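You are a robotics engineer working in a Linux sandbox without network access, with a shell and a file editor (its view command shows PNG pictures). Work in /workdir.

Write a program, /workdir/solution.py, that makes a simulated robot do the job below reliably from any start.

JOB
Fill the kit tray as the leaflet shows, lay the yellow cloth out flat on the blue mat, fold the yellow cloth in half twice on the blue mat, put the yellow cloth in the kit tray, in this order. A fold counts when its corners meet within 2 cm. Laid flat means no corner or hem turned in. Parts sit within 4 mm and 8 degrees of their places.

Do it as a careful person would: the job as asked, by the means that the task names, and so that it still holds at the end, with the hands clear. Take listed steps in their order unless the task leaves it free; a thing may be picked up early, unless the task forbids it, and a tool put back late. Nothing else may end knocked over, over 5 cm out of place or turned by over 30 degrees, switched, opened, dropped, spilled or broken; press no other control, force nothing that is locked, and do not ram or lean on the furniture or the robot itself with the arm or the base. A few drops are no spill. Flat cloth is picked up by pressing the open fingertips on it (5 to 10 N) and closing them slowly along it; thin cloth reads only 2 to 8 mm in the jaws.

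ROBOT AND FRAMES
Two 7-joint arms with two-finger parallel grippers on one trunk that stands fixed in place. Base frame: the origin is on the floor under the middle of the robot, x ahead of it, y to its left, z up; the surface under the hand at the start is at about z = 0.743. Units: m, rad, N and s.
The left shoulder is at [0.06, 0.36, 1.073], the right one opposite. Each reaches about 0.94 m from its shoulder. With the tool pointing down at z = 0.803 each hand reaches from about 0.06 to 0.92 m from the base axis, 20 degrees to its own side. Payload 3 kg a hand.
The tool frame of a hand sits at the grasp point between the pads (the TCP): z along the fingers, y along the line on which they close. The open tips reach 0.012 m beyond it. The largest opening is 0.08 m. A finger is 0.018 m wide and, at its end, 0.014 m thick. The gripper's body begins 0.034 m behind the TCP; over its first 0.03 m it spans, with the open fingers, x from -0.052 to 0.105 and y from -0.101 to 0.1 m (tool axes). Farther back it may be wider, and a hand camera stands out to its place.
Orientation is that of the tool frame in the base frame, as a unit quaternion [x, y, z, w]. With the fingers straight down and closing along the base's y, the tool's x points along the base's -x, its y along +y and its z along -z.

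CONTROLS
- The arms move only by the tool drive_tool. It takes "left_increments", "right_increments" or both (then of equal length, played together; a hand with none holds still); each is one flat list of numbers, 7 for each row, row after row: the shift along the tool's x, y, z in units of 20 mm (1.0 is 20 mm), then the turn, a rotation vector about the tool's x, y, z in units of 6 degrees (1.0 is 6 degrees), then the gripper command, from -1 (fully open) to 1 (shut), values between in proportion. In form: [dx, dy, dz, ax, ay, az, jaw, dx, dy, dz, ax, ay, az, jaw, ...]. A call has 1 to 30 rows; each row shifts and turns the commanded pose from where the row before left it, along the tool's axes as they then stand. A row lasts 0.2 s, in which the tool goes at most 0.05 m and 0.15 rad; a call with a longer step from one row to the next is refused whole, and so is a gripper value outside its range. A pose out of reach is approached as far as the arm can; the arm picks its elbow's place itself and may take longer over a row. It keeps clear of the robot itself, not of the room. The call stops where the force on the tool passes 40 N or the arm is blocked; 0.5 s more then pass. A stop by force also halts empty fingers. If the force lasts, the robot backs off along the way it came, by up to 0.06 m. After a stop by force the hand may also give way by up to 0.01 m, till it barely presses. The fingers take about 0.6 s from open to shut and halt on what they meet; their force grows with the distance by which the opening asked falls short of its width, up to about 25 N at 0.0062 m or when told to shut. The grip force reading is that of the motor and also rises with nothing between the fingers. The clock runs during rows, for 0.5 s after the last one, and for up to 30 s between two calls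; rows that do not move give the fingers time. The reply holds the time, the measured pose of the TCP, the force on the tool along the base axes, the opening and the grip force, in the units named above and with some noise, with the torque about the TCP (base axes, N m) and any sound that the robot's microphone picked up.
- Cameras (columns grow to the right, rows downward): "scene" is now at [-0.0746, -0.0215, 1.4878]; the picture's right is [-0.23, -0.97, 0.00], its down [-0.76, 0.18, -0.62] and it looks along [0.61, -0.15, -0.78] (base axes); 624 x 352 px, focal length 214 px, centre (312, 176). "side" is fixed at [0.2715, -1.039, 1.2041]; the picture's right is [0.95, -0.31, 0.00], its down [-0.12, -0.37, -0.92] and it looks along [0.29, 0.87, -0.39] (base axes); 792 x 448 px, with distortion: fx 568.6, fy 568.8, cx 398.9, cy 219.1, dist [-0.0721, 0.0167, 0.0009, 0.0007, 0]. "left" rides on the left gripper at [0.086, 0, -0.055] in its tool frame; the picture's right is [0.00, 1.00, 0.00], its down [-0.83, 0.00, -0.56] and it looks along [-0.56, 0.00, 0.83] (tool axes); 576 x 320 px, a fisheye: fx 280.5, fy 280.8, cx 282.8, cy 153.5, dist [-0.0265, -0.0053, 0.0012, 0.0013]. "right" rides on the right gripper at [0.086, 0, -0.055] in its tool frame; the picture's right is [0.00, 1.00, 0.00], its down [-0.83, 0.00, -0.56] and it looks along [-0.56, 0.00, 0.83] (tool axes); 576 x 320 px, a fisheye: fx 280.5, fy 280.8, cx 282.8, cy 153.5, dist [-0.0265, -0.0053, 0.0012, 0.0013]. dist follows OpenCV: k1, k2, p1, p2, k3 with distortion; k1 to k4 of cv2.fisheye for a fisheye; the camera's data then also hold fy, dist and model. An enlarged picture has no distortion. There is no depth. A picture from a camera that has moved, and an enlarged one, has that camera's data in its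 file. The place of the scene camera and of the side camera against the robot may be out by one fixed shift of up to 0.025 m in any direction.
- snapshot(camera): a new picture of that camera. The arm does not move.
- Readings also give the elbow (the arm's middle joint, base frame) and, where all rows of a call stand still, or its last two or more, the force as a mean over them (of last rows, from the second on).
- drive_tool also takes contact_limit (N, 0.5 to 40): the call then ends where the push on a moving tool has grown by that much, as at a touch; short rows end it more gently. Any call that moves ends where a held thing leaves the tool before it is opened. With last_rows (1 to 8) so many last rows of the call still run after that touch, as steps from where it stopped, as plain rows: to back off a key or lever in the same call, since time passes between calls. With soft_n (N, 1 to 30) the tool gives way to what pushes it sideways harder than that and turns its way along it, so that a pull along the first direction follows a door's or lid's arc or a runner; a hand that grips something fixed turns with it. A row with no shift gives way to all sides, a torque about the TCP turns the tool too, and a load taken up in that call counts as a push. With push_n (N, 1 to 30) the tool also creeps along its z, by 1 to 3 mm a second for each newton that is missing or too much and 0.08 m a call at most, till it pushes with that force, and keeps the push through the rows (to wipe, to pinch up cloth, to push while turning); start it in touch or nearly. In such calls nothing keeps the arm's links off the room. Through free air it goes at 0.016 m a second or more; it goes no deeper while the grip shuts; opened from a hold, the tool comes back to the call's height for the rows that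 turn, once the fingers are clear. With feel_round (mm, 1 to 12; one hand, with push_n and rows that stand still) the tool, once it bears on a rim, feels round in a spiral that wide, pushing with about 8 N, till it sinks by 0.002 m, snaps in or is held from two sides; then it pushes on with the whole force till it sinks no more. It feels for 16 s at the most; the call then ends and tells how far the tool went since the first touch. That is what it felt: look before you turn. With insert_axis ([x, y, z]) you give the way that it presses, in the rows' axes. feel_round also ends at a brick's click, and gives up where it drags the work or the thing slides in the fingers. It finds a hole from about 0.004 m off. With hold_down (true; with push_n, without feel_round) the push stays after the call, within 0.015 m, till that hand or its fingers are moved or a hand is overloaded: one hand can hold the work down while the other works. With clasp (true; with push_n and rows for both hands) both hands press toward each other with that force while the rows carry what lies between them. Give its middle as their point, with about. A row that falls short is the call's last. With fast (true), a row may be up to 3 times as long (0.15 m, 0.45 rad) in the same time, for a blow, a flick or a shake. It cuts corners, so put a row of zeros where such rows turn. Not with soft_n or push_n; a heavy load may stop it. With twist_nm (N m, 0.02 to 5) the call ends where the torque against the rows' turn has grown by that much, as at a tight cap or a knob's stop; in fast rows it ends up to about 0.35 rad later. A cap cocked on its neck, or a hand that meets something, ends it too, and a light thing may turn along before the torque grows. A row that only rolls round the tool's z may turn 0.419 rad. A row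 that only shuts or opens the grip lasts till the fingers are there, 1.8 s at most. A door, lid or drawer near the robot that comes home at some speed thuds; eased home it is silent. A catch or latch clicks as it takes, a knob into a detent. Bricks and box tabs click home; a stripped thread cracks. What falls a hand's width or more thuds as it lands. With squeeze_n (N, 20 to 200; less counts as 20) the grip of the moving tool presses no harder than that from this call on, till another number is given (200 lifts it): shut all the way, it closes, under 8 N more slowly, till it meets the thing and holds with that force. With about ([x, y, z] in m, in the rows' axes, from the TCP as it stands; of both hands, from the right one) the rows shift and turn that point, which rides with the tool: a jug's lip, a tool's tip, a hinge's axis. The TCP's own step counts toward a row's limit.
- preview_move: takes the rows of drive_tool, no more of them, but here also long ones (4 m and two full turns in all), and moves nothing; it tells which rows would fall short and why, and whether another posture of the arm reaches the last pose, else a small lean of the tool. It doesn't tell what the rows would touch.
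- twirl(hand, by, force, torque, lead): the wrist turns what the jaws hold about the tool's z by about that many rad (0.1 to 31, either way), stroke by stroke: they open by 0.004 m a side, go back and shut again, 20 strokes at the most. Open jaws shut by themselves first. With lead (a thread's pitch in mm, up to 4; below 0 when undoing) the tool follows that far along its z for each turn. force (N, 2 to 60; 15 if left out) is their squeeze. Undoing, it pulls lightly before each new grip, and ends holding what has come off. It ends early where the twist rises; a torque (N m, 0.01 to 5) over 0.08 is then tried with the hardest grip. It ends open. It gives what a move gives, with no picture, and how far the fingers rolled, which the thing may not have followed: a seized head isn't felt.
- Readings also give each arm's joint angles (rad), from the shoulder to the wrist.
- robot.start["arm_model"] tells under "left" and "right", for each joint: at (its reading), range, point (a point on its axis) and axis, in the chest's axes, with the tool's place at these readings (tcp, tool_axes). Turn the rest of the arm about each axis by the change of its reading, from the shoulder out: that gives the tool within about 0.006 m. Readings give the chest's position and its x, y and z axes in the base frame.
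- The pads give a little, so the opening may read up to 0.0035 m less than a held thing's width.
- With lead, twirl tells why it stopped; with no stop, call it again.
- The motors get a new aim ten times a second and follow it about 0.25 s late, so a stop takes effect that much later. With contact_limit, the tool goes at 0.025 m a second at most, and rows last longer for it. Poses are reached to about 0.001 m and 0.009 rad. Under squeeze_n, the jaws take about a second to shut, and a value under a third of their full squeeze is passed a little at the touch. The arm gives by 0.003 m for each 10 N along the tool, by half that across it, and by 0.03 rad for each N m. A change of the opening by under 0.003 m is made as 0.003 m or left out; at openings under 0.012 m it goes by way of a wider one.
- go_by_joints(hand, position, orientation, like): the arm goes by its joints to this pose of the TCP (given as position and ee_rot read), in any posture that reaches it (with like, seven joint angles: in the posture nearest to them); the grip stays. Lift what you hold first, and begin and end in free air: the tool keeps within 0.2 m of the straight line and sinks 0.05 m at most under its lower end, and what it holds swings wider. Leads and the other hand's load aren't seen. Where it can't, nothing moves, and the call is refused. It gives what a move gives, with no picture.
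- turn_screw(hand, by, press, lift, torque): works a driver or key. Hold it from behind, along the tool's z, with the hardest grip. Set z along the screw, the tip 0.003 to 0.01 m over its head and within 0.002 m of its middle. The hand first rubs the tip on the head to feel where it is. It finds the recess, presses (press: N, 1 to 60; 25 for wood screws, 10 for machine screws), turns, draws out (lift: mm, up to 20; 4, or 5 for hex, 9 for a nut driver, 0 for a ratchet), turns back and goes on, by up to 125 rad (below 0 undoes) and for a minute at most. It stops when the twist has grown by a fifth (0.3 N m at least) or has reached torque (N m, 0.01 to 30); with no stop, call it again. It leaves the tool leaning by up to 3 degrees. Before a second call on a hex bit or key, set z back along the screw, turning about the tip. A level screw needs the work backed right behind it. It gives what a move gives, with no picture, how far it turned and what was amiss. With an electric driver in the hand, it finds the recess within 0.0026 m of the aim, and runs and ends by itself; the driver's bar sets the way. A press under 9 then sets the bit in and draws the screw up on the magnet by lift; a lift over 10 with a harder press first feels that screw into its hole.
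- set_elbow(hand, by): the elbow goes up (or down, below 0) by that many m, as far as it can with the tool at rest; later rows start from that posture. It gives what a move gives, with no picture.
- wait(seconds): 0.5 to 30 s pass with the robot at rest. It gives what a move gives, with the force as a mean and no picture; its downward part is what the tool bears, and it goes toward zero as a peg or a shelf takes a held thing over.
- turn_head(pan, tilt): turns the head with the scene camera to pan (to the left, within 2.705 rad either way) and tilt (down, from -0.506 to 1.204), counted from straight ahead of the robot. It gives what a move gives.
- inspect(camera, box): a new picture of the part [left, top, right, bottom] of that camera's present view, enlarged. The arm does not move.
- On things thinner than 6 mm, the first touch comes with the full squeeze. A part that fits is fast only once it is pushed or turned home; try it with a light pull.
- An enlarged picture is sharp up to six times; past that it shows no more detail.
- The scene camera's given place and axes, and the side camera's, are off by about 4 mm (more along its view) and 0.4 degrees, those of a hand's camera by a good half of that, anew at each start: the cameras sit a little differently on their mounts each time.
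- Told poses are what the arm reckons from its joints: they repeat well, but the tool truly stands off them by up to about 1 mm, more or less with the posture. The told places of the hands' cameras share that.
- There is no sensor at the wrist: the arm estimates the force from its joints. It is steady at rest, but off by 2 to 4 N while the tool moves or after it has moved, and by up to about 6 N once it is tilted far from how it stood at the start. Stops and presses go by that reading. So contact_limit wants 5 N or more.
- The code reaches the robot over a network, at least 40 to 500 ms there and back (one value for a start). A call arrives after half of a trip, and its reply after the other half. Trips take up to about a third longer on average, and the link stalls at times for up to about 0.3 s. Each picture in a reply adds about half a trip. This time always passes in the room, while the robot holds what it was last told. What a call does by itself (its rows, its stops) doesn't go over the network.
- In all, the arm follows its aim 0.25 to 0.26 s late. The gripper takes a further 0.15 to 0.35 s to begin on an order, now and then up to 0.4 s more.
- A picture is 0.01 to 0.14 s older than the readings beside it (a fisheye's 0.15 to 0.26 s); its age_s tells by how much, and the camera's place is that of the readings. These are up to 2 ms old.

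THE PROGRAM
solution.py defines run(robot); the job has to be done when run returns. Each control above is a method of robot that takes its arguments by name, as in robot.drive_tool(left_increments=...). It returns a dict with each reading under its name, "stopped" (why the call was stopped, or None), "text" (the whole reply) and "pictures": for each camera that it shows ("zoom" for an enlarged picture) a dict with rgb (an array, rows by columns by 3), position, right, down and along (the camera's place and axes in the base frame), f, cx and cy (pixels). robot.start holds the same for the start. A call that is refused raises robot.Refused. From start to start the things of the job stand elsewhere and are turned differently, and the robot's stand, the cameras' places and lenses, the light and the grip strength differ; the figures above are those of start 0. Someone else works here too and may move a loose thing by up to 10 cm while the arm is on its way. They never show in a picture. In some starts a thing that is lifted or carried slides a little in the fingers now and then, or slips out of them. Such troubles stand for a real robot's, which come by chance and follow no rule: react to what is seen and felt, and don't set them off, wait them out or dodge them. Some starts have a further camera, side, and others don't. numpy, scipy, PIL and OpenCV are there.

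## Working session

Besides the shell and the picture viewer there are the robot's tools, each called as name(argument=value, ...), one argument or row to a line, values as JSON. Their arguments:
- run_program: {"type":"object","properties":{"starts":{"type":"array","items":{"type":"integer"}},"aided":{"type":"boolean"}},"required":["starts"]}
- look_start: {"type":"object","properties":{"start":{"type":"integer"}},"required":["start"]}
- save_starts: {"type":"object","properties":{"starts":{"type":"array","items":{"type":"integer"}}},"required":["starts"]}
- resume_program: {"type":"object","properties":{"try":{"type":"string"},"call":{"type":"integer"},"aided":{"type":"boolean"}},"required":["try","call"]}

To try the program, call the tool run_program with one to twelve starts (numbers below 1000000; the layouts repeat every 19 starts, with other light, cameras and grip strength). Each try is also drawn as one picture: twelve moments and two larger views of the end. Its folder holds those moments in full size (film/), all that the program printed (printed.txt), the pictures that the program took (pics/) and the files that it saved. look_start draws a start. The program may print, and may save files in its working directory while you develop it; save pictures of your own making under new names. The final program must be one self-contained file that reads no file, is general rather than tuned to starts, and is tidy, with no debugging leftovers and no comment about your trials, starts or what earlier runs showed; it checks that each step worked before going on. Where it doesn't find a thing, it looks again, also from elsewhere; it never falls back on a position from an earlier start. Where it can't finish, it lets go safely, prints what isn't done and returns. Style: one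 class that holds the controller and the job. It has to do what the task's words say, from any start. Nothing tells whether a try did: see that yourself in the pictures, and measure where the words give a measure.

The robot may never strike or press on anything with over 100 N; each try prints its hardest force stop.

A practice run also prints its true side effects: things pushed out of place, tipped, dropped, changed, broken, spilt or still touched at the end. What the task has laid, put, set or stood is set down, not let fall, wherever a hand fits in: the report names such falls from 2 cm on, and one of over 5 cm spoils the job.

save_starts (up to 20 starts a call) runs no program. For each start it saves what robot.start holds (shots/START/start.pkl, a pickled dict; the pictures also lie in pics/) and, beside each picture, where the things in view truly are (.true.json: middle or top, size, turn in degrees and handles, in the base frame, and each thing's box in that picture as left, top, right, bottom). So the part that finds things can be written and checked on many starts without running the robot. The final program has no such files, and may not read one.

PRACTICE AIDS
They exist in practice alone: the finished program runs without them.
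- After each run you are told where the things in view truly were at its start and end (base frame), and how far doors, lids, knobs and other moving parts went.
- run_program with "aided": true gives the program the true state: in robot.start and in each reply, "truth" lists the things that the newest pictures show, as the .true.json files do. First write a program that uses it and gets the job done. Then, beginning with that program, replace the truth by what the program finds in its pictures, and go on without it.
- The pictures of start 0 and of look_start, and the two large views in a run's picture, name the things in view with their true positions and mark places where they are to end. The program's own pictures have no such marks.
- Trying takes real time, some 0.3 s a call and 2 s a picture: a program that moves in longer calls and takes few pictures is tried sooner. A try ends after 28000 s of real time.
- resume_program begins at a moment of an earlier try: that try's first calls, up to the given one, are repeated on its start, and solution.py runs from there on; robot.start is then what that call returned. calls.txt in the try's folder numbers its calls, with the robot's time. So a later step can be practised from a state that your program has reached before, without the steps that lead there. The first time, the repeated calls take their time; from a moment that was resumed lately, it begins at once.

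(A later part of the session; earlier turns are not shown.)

```bash
cd /workdir; sed -n 1,330p dev/job.py
```

```text
"""Fills the kit tray, lays the cloth flat, folds it twice and puts it in the tray."""
import cv2
import numpy as np
from scipy.spatial.transform import Rotation

HANDS = ('left', 'right')
SHOULDER = {'left': np.array([0.06, 0.36]), 'right': np.array([0.06, -0.36])}
EASY_YAW = {'left': -65, 'right': 50}
CAMERA_PLACE = np.array([0.086, 0.0, -0.055])
CAMERA_AXIS = np.array([-0.56, 0.0, 0.83])
CLOSE_BOX = (173, 43, 393, 263)
CLOTH_BOX = (110, 0, 456, 250)
CLOSE = 0.19
STRAIGHT_DOWN = -34
TIPS = 0.012

TABLE, MAT, TRAY_FLOOR, RACK, RIM, POST = 0.740, 0.743, 0.744, 0.762, 0.780, 0.778
FUSES = ('yellow', 'blue', 'red', 'green')
TAPE = 'purple'
PARTS = FUSES + (TAPE,)
MAT_SIDES, TRAY_SIDES = (0.42, 0.40), (0.308, 0.228)
CARRY, CARRY_STEP = 0.797, 0.025
SIDE = 0.30
CLOTH_TOP = MAT + 0.002
TOUCH = 0.7565
SWING = ((0.14, 1), (0.55, 1), (0.96, 1), (0.65, 0.79), (0.38, 0.38), (0.14, 0.12), (0.07, 0.08), (0, 0.06), (0, 0.03), (0, 0))
TRAIL = ((0, 0.42), (0.12, 0.385), (0.24, 0.32), (0.35, 0.23), (0.44, 0.125), (0.51, 0.04), (0.56, 0.018))
UNROLL = ((3, 0.05), (2, 0.05), (1.6, 0.3), (1.1, 0.6), (0.3, 0.55), (0.3, 0.1))
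BITE, PLEAT, TILT, LAYER = 0.039, 0.046, 1.2, 0.0012
STROKE = ((0.005, 0), (0.02, 0.005), (0.032, 0.002))
DRAPE = ((0.18, 0.165), (0.18, 0.138), (0.11, 0.103), (0.05, 0.058), (0.015, 0.023), (0, 0.008))
STRIP_TURN = -30
CLOTH_PLACE = -0.04
RELAY = np.array([-0.1, 0.08])
FUSE_RADIUS, FUSE_HEIGHT, FUSE_GRIP = 0.011, 0.050, 0.034
TAPE_RADIUS, TAPE_HEIGHT, TAPE_GRIP = 0.028, 0.019, 0.020

# hue, half range of the hue, least saturation; in pictures balanced on the table top
COLOURS = {'yellow': (45, 15, 0.54), 'red': (3, 16, 0.42), 'green': (128, 36, 0.30),
           'blue': (219, 22, 0.22), 'purple': (280, 28, 0.28)}
TABLE_COLOUR = np.array([1.0, 0.883, 0.68])


class Job:
    """The controller of both arms, the picture analysis and the steps of the job."""

    def __init__(self, robot):
        self.robot = robot
        self.state = dict(robot.start)
        self.aim, self.opening = {}, {}
        for hand in HANDS:
            self.settle(hand, True)
            self.opening[hand] = self.width(hand) if self.width(hand) > 0.012 else 0.0
        self.gain = {hand: np.ones(3) for hand in HANDS}
        self.camera_shift = {hand: np.zeros(3) for hand in HANDS}
        self.mat = self.tray = None
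        self.seats, self.parts, self.last_seen, self.mistaken, self.seated = {}, {}, {}, {}, []
        self.balanced, self.calibrated = dict.fromkeys(HANDS, False), dict.fromkeys(HANDS, False)

    # ------------------------------------------------------------------ geometry

    @staticmethod
    def unit(v):
        return v / np.maximum(np.linalg.norm(v, axis=-1, keepdims=True), 1e-9)

    @staticmethod
    def heading(angle):
        return np.array([np.cos(np.radians(angle)), np.sin(np.radians(angle))])

    @staticmethod
    def angle(v):
        return float(np.degrees(np.arctan2(v[1], v[0])))

    @staticmethod
    def nearest(angle, wanted, period=180):
        """The angle, changed by whole periods, that lies nearest to the wanted one."""
        return wanted + (angle - wanted + period / 2) % period - period / 2

    @staticmethod
    def tool(yaw, pitch=0.0, roll=0.0):
        """Fingers down; the camera faces against yaw, pitch leans the wrist that way, roll lifts the finger at yaw + 90."""
        return Rotation.from_euler('ZYX', [yaw, -pitch, roll], degrees=True) * Rotation.from_quat([0, 1, 0, 0])

    # ------------------------------------------------------------------ controller

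    def call(self, name, **arguments):
        reply = getattr(self.robot, name)(**arguments)
        self.state.update(reply)
        return reply

    def position(self, hand):
        return np.array(self.state[hand + '_position'])

    def width(self, hand):
        return self.state[hand + '_gripper_width']

    def settle(self, hand, turned):
        """Takes the measured place as the commanded one, and the measured turn too if it has left the aim."""
        turn = Rotation.from_quat(self.state[hand + '_ee_rot'])
        if not turned and (turn * self.aim[hand][2].inv()).magnitude() < 0.025:
            self.aim[hand] = (self.position(hand), *self.aim[hand][1:])
            return
        yaw, pitch, roll = (turn * self.tool(0).inv()).as_euler('ZYX', degrees=True)
        self.aim[hand] = (self.position(hand), (self.nearest(yaw, EASY_YAW[hand], 360), -pitch, roll), turn)

    def move(self, *legs, step=0.04, rest=0, **options):
        """Drives through the legs and tells whether the hands arrived.

        A leg gives each hand a dict with some of at, yaw, pitch, roll and jaws, and may set its step or rows.
        """
        hands = [hand for hand in HANDS if any(hand in leg for leg in legs)]
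        now = {h: np.r_[self.aim[h][0], self.aim[h][1], self.opening[h]] for h in hands}
        path = {hand: [] for hand in hands}
        for leg in legs:
            goal, rows = {}, 1
            for hand in hands:
                wish, old = leg.get(hand, {}), now[hand]
                goal[hand] = new = np.r_[wish.get('at', old[:3]), [
                    wish.get(name, value) for name, value in zip(('yaw', 'pitch', 'roll', 'jaws'), old[3:])]]
                rows = max(rows, np.linalg.norm(new[:3] - old[:3]) / leg.get('step', step),
                           np.linalg.norm(new[3:6] - old[3:6]) / 8.0)
            rows = leg.get('rows', int(np.ceil(rows - 1e-6)))
            for hand in hands:
                path[hand] += list(np.linspace(now[hand], goal[hand], rows + 1)[1:])
            now = goal
        for hand in hands:
            path[hand] += [now[hand]] * rest
        for first in range(0, len(path[hands[0]]), 30):
            rows = {hand + '_increments': self.increments(hand, path[hand][first:first + 30]) for hand in hands}
            reply = self.call('drive_tool', **rows, **options)
            stopped = reply['stopped'] or ''
            off = {hand: np.linalg.norm(self.position(hand) - self.aim[hand][0]) for hand in hands}
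            for hand in hands:
                if stopped or off[hand] > 0.0012:
                    self.settle(hand, 'now the measured one' in stopped)
            if stopped or max(off.values()) > 0.012 and 'push_n' not in options:
                return False
        return True

    def reach(self, hand, **wish):
        """Moves one hand through free air and takes out what it is then still off."""
        self.move({hand: wish})
        for _ in range(2):
            off = np.linalg.norm(self.position(hand) - wish['at'])
            if off > 0.0007 and not self.state['stopped']:
                self.settle(hand, False)
                self.move({hand: wish})
        return np.linalg.norm(self.position(hand) - wish['at']) < 0.003

    def increments(self, hand, poses):
        rows = []
        for pose in poses:
            at, _, turn = self.aim[hand]
            new = self.tool(*pose[3:6])
            rows += [*turn.inv().apply(pose[:3] - at) / 0.02, *(turn.inv() * new).as_rotvec() / np.radians(6),
                     np.clip(1 - pose[6] / 0.04, -1, 1)]
            self.aim[hand], self.opening[hand] = (pose[:3], tuple(pose[3:6]), new), pose[6]
        return [float(value) for value in rows]

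    def raised(self, hand, z):
        """A leg's entry that takes the hand straight up to z, if it is lower."""
        at = self.aim[hand][0]
        return dict(at=[at[0], at[1], max(at[2], z)])

    def travel(self, hand, wish):
        """Takes the hand up and through free air by its joints, which also gives the arm its usual posture."""
        if self.aim[hand][0][2] < 0.89 or self.opening[hand] != wish.get('jaws', self.opening[hand]):
            self.move({hand: dict(self.raised(hand, 0.9), jaws=wish.get('jaws', self.opening[hand]))}, step=0.05)
        way = np.radians(self.angle(np.subtract(wish['at'][:2], SHOULDER[hand])))
        inward = 1 if hand == 'right' else -1
        like = [inward * way, 0, 0, 2.2, 0, 0.8, inward * (way - np.radians(wish['yaw']))]
        try:
            self.call('go_by_joints', hand=hand, position=[float(value) for value in wish['at']],
                      orientation=self.tool(wish['yaw'], wish['pitch']).as_quat().tolist(), like=np.array(like).tolist())
        except self.robot.Refused:
            self.move({hand: wish}, step=0.05, rest=2)
        else:
            self.settle(hand, True)

    def aside(self, hand):
        """A leg's entry for the place where a hand waits, out of the other one's way."""
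        if hand == 'left':
            return dict(at=[0.48, 0.44, 1.12], yaw=0, pitch=0, roll=0)
        return dict(at=[0.45, -0.45, 1.08], yaw=0, pitch=0, roll=0)

    # ------------------------------------------------------------------ pictures

    def picture(self, hand, box=None):
        if box is None:
            picture = dict(self.call('snapshot', camera=hand)['pictures'][hand])
        else:
            picture = dict(self.call('inspect', camera=hand, box=list(box))['pictures']['zoom'])
        picture['position'] = picture['position'] + self.aim[hand][2].apply(self.camera_shift[hand])
        picture['rgb'] = np.float32(picture['rgb'] * self.gain[hand])
        return picture

    def viewpoint(self, point, distance, yaw, pitch):
        """A leg's entry that has the hand's camera look at the point."""
        at = np.asarray(point) - self.tool(yaw, pitch).apply(CAMERA_PLACE + distance * CAMERA_AXIS)
        return dict(at=at, yaw=yaw, pitch=pitch, roll=0)

    def balance(self, hand, picture):
        """Sets the camera's colour gains so that the table top has its usual colour."""
        hue, saturation, value = cv2.split(cv2.cvtColor(picture['rgb'], cv2.COLOR_RGB2HSV))
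        table = (hue > 18) & (hue < 58) & (saturation > 0.15) & (saturation < 0.52) & (value > 45)
        if table.mean() > 0.03:
            gain = 150 * TABLE_COLOUR / np.median(picture['rgb'][table], axis=0)
            self.gain[hand] = self.gain[hand] * gain
            picture['rgb'] = np.float32(picture['rgb'] * gain)
            self.balanced[hand] = True

    @staticmethod
    def project(picture, points):
        ray = np.asarray(points, float) - picture['position']
        x, y, z = ray @ picture['right'], ray @ picture['down'], ray @ picture['along']
        if picture.get('model') == 'fisheye':
            radius = np.hypot(x, y) + 1e-9
            angle = np.arctan2(radius, z)
            scale = angle * (1 + sum(k * angle ** (2 * i + 2) for i, k in enumerate(picture['dist']))) / radius
        else:
            scale = 1 / np.maximum(z, 1e-6)
        return np.stack([picture['cx'] + picture['f'] * x * scale,
                         picture['cy'] + picture.get('fy', picture['f']) * y * scale], -1)

    @staticmethod
    def grid(centre, half, cell):
        """The x and y of the cells of a square map."""
        steps = np.arange(-round(half / cell), round(half / cell) + 1) * cell
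        return np.stack(np.meshgrid(centre[0] + steps, centre[1] + steps, indexing='ij'), -1)

    def plan(self, picture, grid, z, layer=None):
        """The picture, or a layer made of it, as a map of the level plane at z."""
        pixels = np.float32(self.project(picture, np.dstack([grid, np.full(grid.shape[:2], z)])))
        return cv2.remap(picture['rgb'] if layer is None else layer, pixels - 0.5, None, cv2.INTER_LINEAR)

    @staticmethod
    def tint(rgb, colour):
        """From 0 to 1 for each pixel: how well it has the colour."""
        hue, saturation, value = cv2.split(cv2.cvtColor(cv2.GaussianBlur(rgb, (0, 0), 0.7), cv2.COLOR_RGB2HSV))
        if colour == 'grey':
            return np.clip((0.30 - saturation) / 0.14, 0, 1) * np.clip((value - 70) / 30, 0, 1)
        middle, spread, least = COLOURS[colour]
        off = np.abs((hue - middle + 180) % 360 - 180)
        return (np.clip(2.5 - 2 * off / spread, 0, 1) * np.clip(0.5 + (saturation - least) / 0.16, 0, 1)
                * np.clip((value - 15) / 20, 0, 1))

    @staticmethod
    def ring_mean(layer, cell, inner, outer):
        """The mean of the map over a ring round each cell."""
        n = int(outer / cell) + 1
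        radius = np.hypot(*np.mgrid[-n:n + 1, -n:n + 1])
        kernel = np.clip(outer / cell + 0.5 - radius, 0, 1)
        if inner:
            kernel *= np.clip(radius - inner / cell + 0.5, 0, 1)
        return cv2.filter2D(layer, -1, np.float32(kernel / kernel.sum()))

    @staticmethod
    def peak(score, grid):
        """The place and the height of the map's highest peak."""
        i, j = np.unravel_index(np.argmax(score), score.shape)
        near = np.s_[max(i - 4, 0):i + 5, max(j - 4, 0):j + 5]
        weight = np.clip(score[near] - (score[i, j] - 0.08), 0, None)
        return np.tensordot(weight, grid[near], 2) / weight.sum(), float(score[i, j])

    # ------------------------------------------------------------------ finding things

    def rectangle(self, picture, colour, z, sides):
        """The middle and the turn of the rectangle of this colour and size (along x, along y), or None."""
        grid = self.grid(picture['position'], 0.7, 0.002)
        mask = np.uint8(self.plan(picture, grid, z, self.tint(picture['rgb'], colour)) > 0.4)
        mask = cv2.morphologyEx(mask, cv2.MORPH_CLOSE, np.ones((3, 3), np.uint8))
        for contour in cv2.findContours(mask, cv2.RETR_EXTERNAL, cv2.CHAIN_APPROX_NONE)[0]:
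            if cv2.contourArea(contour) * 0.002 ** 2 > 0.5 * sides[0] * sides[1]:
                middle, size, turn = cv2.minAreaRect(np.float32(grid[contour[:, 0, 1], contour[:, 0, 0]]))
                if np.abs(np.sort(size) - np.sort(sides)).max() < 0.03:
                    return np.array(middle), self.nearest(turn, 0, 90)
        return None

    def fuse_score(self, picture, colour, grid, floor):
        """How well a fuse of this colour, standing on the floor at each cell, fits the picture."""
        cell = grid[1, 0, 0] - grid[0, 0, 0]
        tint = self.tint(picture['rgb'], colour)
        levels = [self.plan(picture, grid, floor + height, tint) for height in (0.020, 0.028, 0.036)]
        body = np.min([self.ring_mean(level, cell, 0.005, 0.009) for level in levels], axis=0)
        around = self.ring_mean(levels[1], cell, 0.02, 0.026)
        grey = self.plan(picture, grid, floor + FUSE_HEIGHT, self.tint(picture['rgb'], 'grey'))
        top = self.plan(picture, grid, floor + FUSE_HEIGHT, tint)
        tip = self.ring_mean(grey * (1 - top), cell, 0, 0.004) - 0.5 * self.ring_mean(grey, cell, 0.006, 0.009)
        return body * (0.45 * (1 - around) + 0.8 * np.clip(tip, 0, 1))

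    def lying_fuse(self, picture, colour, grid, floor, free=True):
        """The middle, the score and the tip's direction of the best fit of a fuse that lies on its side."""
        cell = grid[1, 0, 0] - grid[0, 0, 0]
        vivid = self.tint(picture['rgb'], colour) * np.clip(np.ptp(picture['rgb'], axis=2) / 90, 0, 1.2)
        vivid, grey = (self.plan(picture, grid, floor + FUSE_RADIUS, layer)
                       for layer in (vivid, self.tint(picture['rgb'], 'grey')))
        offsets = self.grid((0, 0), 0.036, cell)
        scores = []
        for direction in range(0, 360, 10):
            along, across = offsets @ self.heading(direction), np.abs(offsets @ self.heading(direction + 90))

            def mean(layer, start, end, inner, outer):
                kernel = np.float32((along > start) & (along < end) & (across >= inner) & (across < outer))
                return cv2.filter2D(layer, -1, kernel / kernel.sum())

            body = np.minimum(mean(vivid, -0.02, -0.008, 0, 0.01), mean(vivid, -0.002, 0.014, 0, 0.008))
            outside = (mean(vivid, -0.02, 0.01, 0.012, 0.018) + mean(vivid, -0.03, -0.021, 0, 0.011)
                       + mean(vivid, 0.015, 0.026, 0.008, 0.014)) / 3
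            ends = (mean(grey, -0.025, -0.02, 0, 0.01) + mean(grey, 0.02, 0.025, 0, 0.004)) / 2
            scores.append((0.6 * (body - outside) + 0.8 * ends * np.minimum(2 * body, 1)) * free)
        direction = int(np.argmax([score.max() for score in scores]))
        return *self.peak(scores[direction], grid), 10 * direction

    def tape_score(self, picture, grid, floor):
        cell = grid[1, 0, 0] - grid[0, 0, 0]
        top = self.plan(picture, grid, floor + TAPE_HEIGHT, self.tint(picture['rgb'], TAPE))
        return (self.ring_mean(top, cell, 0.021, TAPE_RADIUS) - self.ring_mean(top, cell, 0.013, 0.020)
                - 0.3 * self.ring_mean(top, cell, TAPE_RADIUS, 0.034))

    def part_score(self, picture, colour, grid, floor):
        if colour == TAPE:
            return self.tape_score(picture, grid, floor)
        return self.fuse_score(picture, colour, grid, floor)

    def seat_score(self, picture, colour, grid):
        """How well the ring of this colour, or for the tape the post, fits the picture at each cell."""
        cell = grid[1, 0, 0] - grid[0, 0, 0]
        bright = picture['rgb'].max(axis=2) / 130
        if colour == TAPE:
            top = self.plan(picture, grid, POST, self.tint(picture['rgb'], 'grey') * bright)
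```

```bash
cd /workdir; sed -n 330,640p dev/job.py; cat dev/hook.py dev/chook.py
```

```text
            top = self.plan(picture, grid, POST, self.tint(picture['rgb'], 'grey') * bright)
            return self.ring_mean(top, cell, 0.009, 0.013) - self.ring_mean(top, cell, 0.013, 0.017)
        ring = self.plan(picture, grid, RACK, self.tint(picture['rgb'], colour) * bright)
        return (self.ring_mean(ring, cell, 0.012, 0.0165) - 0.5 * self.ring_mean(ring, cell, 0.008, 0.012)
                - 0.5 * self.ring_mean(ring, cell, 0.0165, 0.021))

    @staticmethod
    def steepest(hand, spot, near, far):
        """The pitch that has the camera look down on the spot as steeply as the arm's reach allows."""
        return float(np.interp(np.linalg.norm(spot[:2] - SHOULDER[hand]), [near, far], [-30, -4]))

    def overview(self, hand, spot, box=None, distance=0.47):
        """A picture from high above the spot."""
        view = self.viewpoint([*spot, TABLE], distance, 0, self.steepest(hand, spot, 1.07 - distance, 0.82))
        self.travel(hand, dict(view, jaws=0.08))
        self.move({hand: view})
        picture = self.picture(hand, box)
        if not self.balanced[hand]:
            self.balance(hand, picture)
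        return picture

    def close_look(self, hand, point, yaw, pitch, **jaws):
        """An enlarged picture of the point from near by."""
        view = dict(self.viewpoint(point, CLOSE, yaw, pitch), **jaws)
        legs = [{hand: self.raised(hand, 0.85)}]
        if abs(yaw - self.aim[hand][1][0]) > 45 and min(pitch, self.aim[hand][1][1]) < -10:
            legs += [{hand: dict(pitch=0)}, {hand: dict(view, pitch=0)}]
        self.move(*legs, {hand: view}, rest=2)
        return self.picture(hand, CLOSE_BOX)

    def find_rectangle(self, colour, z, sides, spots):
        """Looks from above one spot after the other till the whole rectangle is seen."""
        for spot in spots:
            for _ in range(2):
                picture = self.overview('right', spot)
                found = self.rectangle(picture, colour, z, sides)
                if found is not None and np.linalg.norm(found[0] - spot) < 0.12:
                    return found
                grid = self.grid(spot, 0.45, 0.005)
                share = self.ring_mean(self.plan(picture, grid, z, self.tint(picture['rgb'], colour)), 0.005, 0, 0.15)
                middle, score = self.peak(share, grid)
                if score < 0.4:
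                    break
                spot = middle if found is None else found[0]
        raise LookupError(f'nothing {colour} of {sides[0]} by {sides[1]} m is to be seen')

    def find_mat(self):
        spots = [(0.58, -0.07), (0.45, -0.2), (0.65, 0.05)]
        if self.mat is not None:
            spots.insert(0, self.mat)
        self.mat, _ = self.find_rectangle('blue', MAT, MAT_SIDES, np.array(spots))

    def find_tray(self):
        first = self.mat + [0, -0.35] if self.tray is None else self.tray
        spots = np.array([first, (0.55, -0.4), (0.45, -0.55), (0.6, -0.25)])
        self.tray, self.tray_turn = self.find_rectangle('red', RIM, TRAY_SIDES, spots)

    def calibrate(self, hand, point, score, yaw):
        """Corrects the camera's place by what it sees of one thing from two opposite sides."""
        seen = []
        for side in (yaw - 180, yaw):
            picture = self.close_look(hand, point, side, STRAIGHT_DOWN)
            grid = self.grid(point, 0.02, 0.0005)
            seen.append(self.peak(score(picture, grid), grid))
        error = (seen[1][0] - seen[0][0]) / 2
        if min(seen[0][1], seen[1][1]) > 0.3 and np.linalg.norm(error) < 0.008 and abs(self.aim[hand][1][0] - yaw) < 5:
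            self.camera_shift[hand] = self.camera_shift[hand] - self.aim[hand][2].inv().apply([*error, 0])
            self.calibrated[hand] = True

    def find_seats(self):
        """Finds the tray, and in it the four rings and the post."""
        for _ in range(3):
            self.find_tray()
            picture = self.picture('right', (143, 33, 423, 313))
            grid = self.grid(self.tray, 0.17, 0.001)
            found = {c: self.peak(self.seat_score(picture, c, grid), grid) for c in PARTS}
            self.seats.update({c: spot for c, (spot, score) in found.items() if score > 0.3})
            if len(self.seats) == len(PARTS):
                break
        else:
            raise LookupError('the rings and the post of the tray are not to be seen')
        if not self.calibrated['right']:
            self.calibrate('right', [*self.seats['yellow'], RACK],
                           lambda picture, grid: self.seat_score(picture, 'yellow', grid), 90)

    def find_parts(self, hand, spot, wanted):
        """Notes the loose parts, and the cloth, that are seen from above the spot."""
        picture = self.overview(hand, spot, (123, 0, 443, 300))
        grid = self.grid(spot, 0.3, 0.001)
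        coarse = grid[::5, ::5]
        self.cloth_cells = coarse[self.plan(picture, coarse, 0.76, self.tint(picture['rgb'], 'yellow')) > 0.5]
        for colour in PARTS[len(self.seated):]:
            free = np.ones(grid.shape[:2], bool)
            for place in [*self.seats.values(), *self.mistaken.get(colour, [])]:
                free &= np.linalg.norm(grid - place, axis=-1) > 0.02
            place, score = self.peak(self.part_score(picture, colour, grid, TABLE + 0.001) * free, grid)
            if score < 0.55 and colour == wanted != TAPE:
                middle, fit, _ = self.lying_fuse(picture, colour, grid[::2, ::2], TABLE, free[::2, ::2])
                if fit > score:
                    place, score = middle, fit
            if score > (0.35 if colour == wanted else 0.55):
                self.parts[colour] = place

    def floor(self, spot):
        """The height of what a thing at this spot stands on."""
        if np.all(np.abs(spot - self.tray) < np.array(TRAY_SIDES) / 2):
            return TRAY_FLOOR
        return MAT if np.all(np.abs(spot - self.mat) < np.array(MAT_SIDES) / 2) else TABLE

    # ------------------------------------------------------------------ the kit

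    def use(self, hand):
        """Takes the other hand out of the way."""
        other = HANDS[hand == 'left']
        if np.linalg.norm(self.aim[other][0] - self.aside(other)['at']) > 0.02:
            self.travel(other, self.aside(other))

    def fill_tray(self):
        self.find_seats()
        for colour in PARTS:
            if not any(self.advance(colour) for _ in range(16)):
                raise LookupError(f'the {colour} part could not be put in its place')
            self.seated.append(colour)

    def advance(self, colour):
        """Takes the part one step toward its seat, and tells whether it now sits there."""
        if not self.search(colour):
            self.mistaken.clear()
            return False
        hand = 'right' if np.linalg.norm(self.parts[colour] - SHOULDER['right']) < 0.74 else 'left'
        self.use(hand)
        spot, direction = self.locate(hand, colour)
        if spot is None:
            return False
        if direction is not None:
            if hand == 'right' and np.linalg.norm(spot - self.mat - RELAY) < 0.08 and 55 < direction < 125:
                self.stand_up(colour, spot, direction)
            else:
                self.lay_ready(hand, colour, spot, direction)
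        elif self.pick(hand, colour, spot):
            if hand == 'right':
                return self.insert(colour) and self.is_seated(colour)
            self.set_down(hand, colour, TAPE_GRIP if colour == TAPE else FUSE_GRIP)
        return False

    def search(self, colour):
        """Looks for a part where it was last, then over the whole table."""
        spots = [self.mat + offset for offset in ((-0.08, 0.36), (0, 0), (0, -0.35), (0.1, 0.45), (-0.18, 0.2))]
        if colour in self.last_seen:
            spots.insert(0, self.last_seen[colour])
        for spot in spots:
            if colour not in self.parts:
                spot = np.clip(spot, [0.35, -0.55], [0.7, self.mat[1] + 0.5])
                hand = 'left' if spot[1] > self.mat[1] + 0.15 else 'right'
                self.use(hand)
                self.find_parts(hand, spot, colour)
        return colour in self.parts

    def free_yaw(self, hand, colour):
        """The turn of the hand that keeps the open fingers farthest from the part's neighbours."""
        spot = self.parts[colour]
        others = [place for c, place in self.parts.items() if c not in (colour, TAPE)]
        cloth = self.cloth_cells[np.linalg.norm(self.cloth_cells - spot, axis=1) > 0.018]
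        best = self.angle(spot - SHOULDER[hand]) + (0 if hand == 'left' else 20)

        def room(yaw):
            fingers = spot + np.outer([-0.045, -0.03, 0.03, 0.045], self.heading(yaw + 90))
            gaps = [np.linalg.norm(fingers - place, axis=1).min() - FUSE_RADIUS for place in others]
            if len(cloth):
                gaps.append(np.linalg.norm(fingers[:, None] - cloth, axis=2).min() + 0.005)
            if self.floor(spot) == TRAY_FLOOR:
                gaps.append((np.array(TRAY_SIDES) / 2 - np.abs(fingers - self.tray)).min())
            return min(gaps + [0.035]) - 1e-5 * abs(yaw - best)

        return max(best + np.arange(-90, 90, 10), key=room)

    def locate(self, hand, colour):
        """Looks at the part from just above: its place or None, and for a fallen fuse its tip's direction."""
        yaw = self.free_yaw(hand, colour)
        spot = self.last_seen[colour] = self.parts.pop(colour)
        for _ in range(3):
            floor = self.floor(spot)
            height = TAPE_HEIGHT if colour == TAPE else FUSE_HEIGHT
            picture = self.close_look(hand, [*spot, floor + height], yaw, 0, jaws=0.08)
            grid = self.grid(spot, 0.06, 0.0005)
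            seen, score = self.peak(self.part_score(picture, colour, grid, floor), grid)
            if score < 0.85 and colour != TAPE:
                picture = self.close_look(hand, [*spot, floor + 0.03], yaw, self.steepest(hand, spot, 0.64, 0.8))
                middle, fit, direction = self.lying_fuse(picture, colour, self.grid(spot, 0.06, 0.001), floor)
                seen, score = self.peak(self.part_score(picture, colour, grid, floor), grid)
                if fit > max(score, 0.5):
                    return middle, direction
            if score < 0.45:
                break
            if np.linalg.norm(seen - spot) < 0.015:
                return seen, None
            spot = seen
        self.mistaken.setdefault(colour, []).append(spot)
        return None, None

    def holds(self, hand, colour):
        """Whether the part is in the jaws; if not, the place is noted for the search."""
        diameter = 2 * (TAPE_RADIUS if colour == TAPE else FUSE_RADIUS)
        if self.opening[hand] == 0 and diameter - 0.006 < self.width(hand) < diameter + 0.004:
            return True
        self.last_seen[colour] = self.position(hand)[:2]
        self.mistaken.clear()
        return False

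    def let_go(self, hand, jaws):
        self.move({hand: dict(jaws=jaws)}, rest=1)
        self.move({hand: self.raised(hand, 0.86)}, step=0.02)

    def take(self, hand, colour, at, **pose):
        """Comes down on a part, grips it and lifts it."""
        jaws = 0.08 if colour == TAPE else 0.044
        if (self.reach(hand, at=np.add(at, [0, 0, 0.042]), jaws=jaws, **pose)
                and self.move({hand: dict(at=at)}, step=0.005, contact_limit=9)):
            self.move({hand: dict(jaws=0.0)}, rest=2)
        if self.holds(hand, colour):
            self.move({hand: self.raised(hand, at[2] + CARRY - TABLE)}, step=0.02)
        if self.holds(hand, colour):
            return True
        self.let_go(hand, jaws)
        return False

    def pick(self, hand, colour, spot):
        return self.take(hand, colour, [*spot, self.floor(spot) + (TAPE_GRIP if colour == TAPE else FUSE_GRIP)], pitch=0)

    def set_down(self, hand, colour, grip, **pose):
        """Puts the held part on the mat, where both hands can take it."""
        spots = [self.mat + RELAY + offset for offset in ((0, 0), (0, -0.07), (0.06, -0.03))]
        spot = max(spots, key=lambda s: min([0.09] + [np.linalg.norm(s - p) for p in self.parts.values()]))
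        self.move({hand: dict(at=[*spot, CARRY + grip], **pose)}, step=CARRY_STEP)
        if self.holds(hand, colour):
            self.move({hand: dict(at=[*spot, MAT + grip + 0.02])})
            self.move({hand: dict(at=[*spot, MAT + grip - 0.003])}, step=0.003, contact_limit=6)
            self.parts[colour] = spot
        self.let_go(hand, 0.08 if colour == TAPE else 0.044)

    def lay_ready(self, hand, colour, middle, direction):
        """Lays a fallen fuse on the mat with its tip to the left, ready to be stood up."""
        turn = self.nearest(90 - direction, 0, 360)
        yaw = self.nearest(direction, EASY_YAW[hand] - turn / 2)
        if self.take(hand, colour, [*middle, self.floor(middle) + 0.015], yaw=yaw, pitch=0):
            self.set_down(hand, colour, 0.015, yaw=yaw + turn)

    def stand_up(self, colour, middle, direction):
        """Grips a fallen fuse with the hand leaning over its tip, and leans the hand the other way."""
        if self.take('right', colour, [*middle + 0.009 * self.heading(direction), MAT + 0.017], yaw=direction, pitch=-42):
            self.set_down('right', colour, 0.037, pitch=35)

    def insert(self, colour):
        """Carries the held part to the rack and puts it in its ring or over the post."""
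        hand, tape = 'right', colour == TAPE
        grip = TAPE_GRIP if tape else FUSE_GRIP
        self.move({hand: dict(at=[*self.mat + [0, -0.1], CARRY + grip], yaw=90)}, step=CARRY_STEP)
        for _ in range(3):
            if not self.holds(hand, colour):
                return False
            seat = self.seats[colour]
            picture = self.close_look(hand, [*seat + [0, 0.02], POST if tape else RACK], 90, STRAIGHT_DOWN)
            if not self.holds(hand, colour):
                return False
            grid = self.grid(seat, 0.015, 0.0005)
            seat, score = self.peak(self.seat_score(picture, colour, grid), grid)
            if score < 0.3:
                self.set_down(hand, colour, grip)
                self.find_seats()
                return False
            self.seats[colour] = seat
            self.move({hand: dict(at=[*seat, RACK + grip + 0.04], pitch=0)})
            if not self.holds(hand, colour):
                return False
            if self.lower_tape(seat) if tape else self.lower_fuse(seat):
                self.let_go(hand, 0.066 if tape else 0.032)
                self.last_seen[colour] = seat
                return True
            self.move({hand: self.raised(hand, 0.84)}, step=0.02)
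        self.set_down(hand, colour, grip)
        return False

    def lower_fuse(self, seat):
        hand, home = 'right', TRAY_FLOOR + FUSE_GRIP
        self.reach(hand, at=[*seat, home + 0.035])
        self.move({hand: dict(at=[*seat, home - 0.002])}, step=0.003, contact_limit=6)
        if self.position(hand)[2] > home + 0.011:
            self.move({hand: {}, 'rows': 10}, push_n=9, feel_round=5)
        return self.position(hand)[2] < home + 0.012

    def lower_tape(self, seat):
        hand, lowest = 'right', RIM + TIPS + 0.0015
        self.reach(hand, at=[*seat, lowest + 0.02])
        self.move({hand: dict(at=[*seat, lowest])}, step=0.003, contact_limit=6)
        return self.position(hand)[2] < lowest + 0.002

    def is_seated(self, colour):
        floor, height = (RACK, TAPE_HEIGHT) if colour == TAPE else (TRAY_FLOOR, FUSE_HEIGHT)
        seat = self.seats[colour]
        picture = self.close_look('right', [*seat, floor + height], 0, 0, jaws=0.08)
        grid = self.grid(seat, 0.03, 0.0005)
        spot, score = self.peak(self.part_score(picture, colour, grid, floor), grid)
        return score > 0.35 and np.linalg.norm(spot - seat) < 0.009


import builtins, functools, traceback, pickle, time as _time
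_log=open('log.txt','w'); _depth=[0]
def print(*a): builtins.print('  '*_depth[0],*a,file=_log); _log.flush()
def _f(v):
    if isinstance(v,np.ndarray): return str(np.round(v,4).tolist()) if v.size<14 else f'arr{v.shape}'
    if isinstance(v,(float,np.floating)): return '%.4g'%v
    if isinstance(v,dict): return 'pic' if 'rgb' in v else '{'+','.join(f'{k}:{_f(x)}' for k,x in v.items())+'}'
    if isinstance(v,(list,tuple)): return '('+','.join(_f(x) for x in v)+')' if len(v)<12 else f'list{len(v)}'
    return 'fn' if callable(v) else str(v)
def trace(*names):
    for n in names:
        raw=Job.__dict__[n]; static=isinstance(raw,staticmethod); f=raw.__func__ if static else raw
        def w(self,*a,_f0=f,_n=n,_s=static,**k):
            print(f'{_n}',*map(_f,a),f"t={self.state['time']:.0f} c={self.ncall}"); _depth[0]+=1
            try: r=_f0(*a,**k) if _s else _f0(self,*a,**k)
            finally: _depth[0]-=1
            if r is not None: print(f' {_n} ->',_f(r))
            return r
        setattr(Job,n,w)
Job.ncall=0
_call=Job.call
def call(self,name,**k):
    r=_call(self,name,**k); self.ncall+=name!='preview_move'
    if name not in('snapshot','inspect') and (r.get('stopped') or 'push_n' in k or 'contact_limit' in k):
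        hs=[h for h in HANDS if h+'_increments' in k]
        print('~',self.ncall,{a:b for a,b in k.items() if 'incr' not in a},(r['stopped'] or '')[:75],*[f"{h[0]}{r[h+'_position']} F{r[h+'_contact_force']} w{r[h+'_gripper_width']}" for h in hs])
        if 'feel_round' in k: print(r['text'][:400])
    return r
Job.call=call
_move=Job.move
def move(self,*l,**k):
    r=_move(self,*l,**k)
    if not r and not self.state['stopped']: print('SHORT',_f(l[-1]),self.state['left_position'],self.state['right_position'])
    return r
Job.move=move
_peak=Job.peak
def peak(s,g):
    r=_peak(s,g); print('peak',_f(r)); return r
Job.peak=staticmethod(peak)
def truth(J,name,key=None):
    tr=J.state.get('truth') or []
    for t in (tr['things'] if isinstance(tr,dict) else tr):
        if t['name'].startswith(name) and (key is None or key in t): return t
def run(robot):
    J=Job(robot); t0=_time.time()
    try: dev(J)
    except Exception: _depth[0]=0; print(traceback.format_exc()); builtins.print('EXC',traceback.format_exc()[-200:])
    print('end t',J.state['time'],'calls',J.ncall,'real',round(_time.time()-t0))

Job.nv=0; Job.tag=''
def spread(t):
    k=np.array(t['own_corners'])[:,:2]; D=np.linalg.norm(k[:,None]-k[None],axis=2)
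    return [round(D[i,j]*1000) for i,j in((0,1),(2,3),(1,2),(0,3),(0,2),(1,3))]
_outline=Job.outline
def outline(self,pic,centre,*a,**k):
    r=_outline(self,pic,centre,*a,**k); t=truth(self,'yellow cloth'); c=self.mat+[0,0.04] if abs(centre[1]-self.mat[1])<0.2 else centre
    self.dc=c; g=self.grid(c,0.27,0.001); im=np.ascontiguousarray(np.uint8(np.clip(self.plan(pic,g,CLOTH_TOP),0,255))[::-1,::-1,::-1])
    if t:
        for i,kk in enumerate(t['own_corners']): q=px(self,kk); cv2.circle(im,q,4,(0,0,255),1); cv2.putText(im,str(i),(q[0]+6,q[1]),0,0.9,(0,0,255),2)
    area=0 if r is None else cv2.contourArea(np.float32(r))/0.09
    self.nv+=1; cv2.putText(im,f"{self.nv} {self.tag} {area:.2f}",(5,32),0,1.1,(255,255,255),2); self.im=im; cv2.imwrite(f'v{self.nv:02d}.png',im)
    print(f'VIEW {self.nv} {self.tag} c={self.ncall} area {area:.3f}',t and (t['lies_open'],spread(t),t['top_z']),'j3',self.state['left_joint angles'][2],self.state['right_joint angles'][2])
    pickle.dump(dict(outline=r,truth=t,mat=self.mat,pic={**pic,'rgb':np.uint8(np.clip(pic['rgb'],0,255))}),open(f'o{self.nv:02d}.pkl','wb'))
    return r
Job.outline=outline
def px(J,k): return (int((J.dc[1]+0.27-k[1])*1000),int((J.dc[0]+0.27-k[0])*1000))
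_pinch=Job.pinch
def pinch(self,grips,*a,**k):
    if self.nv:
        for h,(p,yaw,jaws) in grips.items(): d=self.heading(yaw+90)*jaws/2; cv2.line(self.im,px(self,p-d),px(self,p+d),(0,255,0),3)
        cv2.imwrite(f'v{self.nv:02d}.png',self.im)
    r=_pinch(self,grips,*a,**k); print('pinch ->',r,[self.width(h) for h in grips]); return r
Job.pinch=pinch
def clear_parts(J):
    P=[truth(J,c+(' tape' if c==TAPE else ' service')) for c in PARTS]
    J.use('right'); J.find_mat(); J.tray=J.mat+[-0.03,-0.345]; J.tray_turn=0; J.seats={'yellow':J.tray+[0.11,-0.0145]}
    J.calibrate('right',[*J.seats['yellow'],RACK],lambda p,g:J.seat_score(p,'yellow',g),90); J.use('left')
    J.cloth_cells=np.zeros((0,2)); J.parts={c:np.array(t['centre'][:2]) for c,t in zip(PARTS,P) if t}
    for i,c in enumerate(list(J.parts)):
        p=J.parts[c]; yaw=J.free_yaw('left',c); del J.parts[c]; z=0.76 if c==TAPE else 0.774; q=np.array([max(J.mat[0]-0.17,0.36)+0.06*i,J.mat[1]+0.68])
        L=lambda p,z,**k:{'left':dict(at=[*p,z],**k)}
        J.move(L(p,0.86,yaw=yaw,pitch=0,jaws=0.08 if c==TAPE else 0.044),dict(L(p,z),step=0.03),{'left':dict(jaws=0)},step=0.05,rest=2)
        J.move(L(p,0.85),L(np.maximum(p,[0.36,-1]),0.85),L(q,0.85,yaw=-90),L(q,z+0.006),{'left':dict(jaws=0.08)},L(q,0.87),step=0.05)
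    print('STATE',dict(mat=J.mat.tolist(),shift=J.camera_shift['right'].tolist(),gain=J.gain['right'].tolist()))
def restore(J,st):
    J.mat=np.array(st['mat']); J.tray=J.mat+[-0.03,-0.345]; J.tray_turn=0; J.camera_shift['right']=np.array(st['shift']); J.gain['right']=np.array(st['gain']); J.balanced['right']=True
    if 'tray' in st: J.tray=np.array(st['tray']); J.tray_turn=st['turn']; J.seats={k:np.array(v) for k,v in st['seats'].items()}

def look(J,tag):
    J.use('right'); J.tag=tag; o=J.see_cloth(); J.tag=''; return o
def area(o): return cv2.contourArea(np.float32(o))/0.09

def find(J):
    o=look(J,'T1')
    if o is None or o[:,1].mean()>J.mat[1]+0.17:
        c=J.mat+[0.1,0.3] if o is None else o.mean(0); J.use('left'); o=J.see_cloth('left',c-J.mat)
    return o
def state(run):
    import ast
    return ast.literal_eval([l for l in open(f'/workdir/runs/{run}/log.txt') if 'STATE' in l][0].split('STATE')[1].strip())
Job.ns=0
def closeup(J,p,tag,yaw=0,pitch=-10):
    pic=J.close_look('right',[*p,0.745],yaw,pitch,jaws=0.08); im=np.ascontiguousarray(np.uint8(np.clip(pic['rgb'],0,255))[...,::-1]); t=truth(J,'yellow cloth')
    if t:
        for i,k in enumerate(t['own_corners']): q=tuple(int(v) for v in J.project(pic,k)); cv2.circle(im,q,5,(0,0,255),1)
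    h,w=im.shape[:2]; s=min(h,w)//3; im=cv2.resize(im[h//2-s:h//2+s,w//2-s:w//2+s],(300,300)); cv2.putText(im,tag,(5,25),0,0.8,(255,255,255),2); J.ns+=1; cv2.imwrite(f's{J.ns:02d}.png',im)
def own(J):
    J.call('snapshot',camera='scene'); t=truth(J,'yellow cloth'); return np.array(t['own_corners'])
Job.debug=lambda J,tag:None
def sidecam(J,tag,p,half=0.2,cam='scene'):
    sc=dict(J.call('snapshot',camera=cam)['pictures'][cam]); H,W=sc['rgb'].shape[:2]
    p=np.array(p,float); u=J.project(sc,p); r=half/np.linalg.norm(p-sc['position'])*sc['f']
    box=[int(np.clip(v,0,m)) for v,m in zip([u[0]-r,u[1]-r,u[0]+r,u[1]+r],[W,H,W,H])]
    im=np.ascontiguousarray(J.call('inspect',camera=cam,box=box)['pictures']['zoom']['rgb'][...,::-1]); t=truth(J,'yellow cloth')
    h,w=im.shape[:2]; s=min(h,w)//2; im=cv2.resize(im[h//2-s:h//2+s,w//2-s:w//2+s],(400,400))
    cv2.putText(im,tag,(10,24),0,0.8,(0,0,255),2); J.ns+=1; cv2.imwrite(f's{J.ns:02d}.png',im); print(tag,J.position('left'),J.position('right'),t and t['own_corners'])

for _n in ('unroll','smooth','turn_over','unfold'):
    def _w(self,o,*a,_f0=getattr(Job,_n),_n=_n):
        r=_f0(self,o,*a); self.tag=_n[:2]+(str(a[0]) if a else ''); return r
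    setattr(Job,_n,_w)
def gaps(J):
    k=np.array(truth(J,'yellow cloth')['own_corners'])[:,:2]; D=np.linalg.norm(k[:,None]-k[None],axis=2)
    return sorted(int(D[i,j]*1000) for i in range(4) for j in range(i))
def show(J,tag,k0=None):
    k=own(J); print('RES',tag,' | '.join('%d %d z%d'%(*(1000*(k[i,:2]-(0 if k0 is None else k0[i,:2]))),1000*(k[i,2]-.744)) for i in range(4))); return k
def prof(J,tag,hands=HANDS,box=(208,170,358,300)):
    ims=[]
    for h in hands:
        pic=J.call('inspect',camera=h,box=list(box))['pictures']['zoom']; im=np.ascontiguousarray(pic['rgb'][...,::-1]); t=truth(J,'yellow cloth')
        if t:
            for k in t['own_corners']: q=tuple(int(v) for v in np.clip(J.project(pic,k),-999,9999)); cv2.circle(im,q,5,(0,0,255),2)
        im=cv2.resize(im,(460,int(460*im.shape[0]/im.shape[1])),interpolation=cv2.INTER_AREA); ims.append(im[:,::-1] if h=="left" else im)
    im=np.ascontiguousarray(np.vstack([i[40:40+460//len(ims)] if len(ims)>1 else i for i in ims])); cv2.putText(im,tag,(5,24),0,0.8,(0,0,255),2); J.ns+=1; cv2.imwrite(f's{J.ns:02d}.png',im)
```

```bash
cd /workdir; grep -E "RES|DBG|~" runs/092_start32/log.txt | cut -c1-220 | head -20; ls runs/092_start32; cat dev/d3.py; python3 - <<'E'
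import cv2,numpy as np
ims=[cv2.imread(f'/workdir/runs/092_start32/s0{i}.png') for i in (1,2)]
cv2.imwrite('/workdir/dev/m.png',np.hstack(ims))
E
```

```text
 ~ 8 {'push_n': 10}  l[0.5869, -0.0235, 0.7565] F[-0.8, 1.8, 10.3] w0.0031
 RES --- 0 0.042 0.025 0.035 9 lifted w 0.0031 0.0348 long [ 6.  6. -6. -5.] across [14. 13. 16. 19.]
 ~ 13 {'push_n': 9}  r[0.5274, -0.1181, 0.7569] F[-1.0, 0.0, 10.9] w0.005
 RES up (0.005) w 0.0031 0.0048 long [ 29.  29. -26. -28.] across [3. 3. 5. 8.]
 ~ 18 {'push_n': 7}  l[0.584, -0.0223, 0.7569] F[-1.3, -1.2, 6.2] w0.0797 r[0.5276, -0.1177, 0.7569] F[0.7, -0.7, 7.5] w0.079
 ~ 21 {'push_n': 7}  l[0.5853, -0.0223, 0.7568] F[0.1, -0.7, 7.5] w0.0794 r[0.5285, -0.1182, 0.7568] F[-0.4, -1.9, 8.6] w0.0792
 RES undone w 0.0799 0.0799 long [-21. -20. -24. -24.] across [-8. -9. 19. 23.]
 ~ 27 {'push_n': 10}  l[0.5064, 0.0221, 0.7565] F[-2.1, -0.3, 10.3] w0.0024
 RES --- -3 0.042 0.025 0.035 9 lifted w 0.0022 0.0348 long [-2. -1. -5. -4.] across [8. 7. 6. 5.]
 ~ 32 {'push_n': 9}  r[0.4607, -0.0771, 0.7569] F[0.8, 0.2, 7.0] w0.0019
 RES up (0.0019) w 0.0022 0.0019 long [ 38.   6. -13. -21.] across [-13.  11.   5.   0.]
 ~ 37 {'push_n': 7}  l[0.5057, 0.0235, 0.7568] F[-1.0, 0.7, 7.0] w0.0792 r[0.4587, -0.0778, 0.7569] F[-0.9, 0.5, 5.6] w0.0792
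 ~ 40 {'push_n': 7}  l[0.5062, 0.0237, 0.7567] F[-1.1, 0.1, 6.9] w0.079 r[0.4613, -0.0773, 0.7567] F[1.0, 0.1, 7.1] w0.0792
 RES undone w 0.0799 0.0799 long [10.  0.  1. -3.] across [-9.  0.  6.  3.]
 ~ 46 {'push_n': 10}  l[0.6044, -0.0202, 0.7565] F[-3.4, -0.1, 11.6] w0.0019
 RES --- 3 0.042 0.04 0.05 0 lifted w 0.0019 0.0504 long [7. 7. 3. 6.] across [ 3.  1. 21. 23.]
 RES up (0.0041) w 0.0019 0.0022 long [ 25.  17.   2. -36.] across [-8. -2. 26. 13.]
 ~ 55 {'push_n': 7}  l[0.6039, -0.0197, 0.7568] F[1.4, -0.8, 7.3] w0.0794 r[0.5604, -0.1216, 0.757] F[0.6, 1.3, 7.1] w0.0792
 ~ 58 {'push_n': 7}  l[0.6037, -0.0191, 0.7568] F[-0.6, -1.0, 5.8] w0.0797 r[0.5608, -0.1226, 0.7572] F[0.8, -1.9, 7.4] w0.0794
 RES undone w 0.0799 0.0799 long [26. 25. 23.  0.] across [-14. -13.  23.  17.]
calls.txt
film
film.png
log.txt
o01.pkl
o02.pkl
pics
printed.txt
s01.png
s02.png
s03.png
s04.png
s05.png
s06.png
solution.py
v01.png
v02.png
trace('unfold','turn_over','smooth','unroll','first_fold','second_fold','stow','fetch')
def dev(J):
    restore(J,ST); print('RES',J.fold_and_stow(J.lay_flat()))
```

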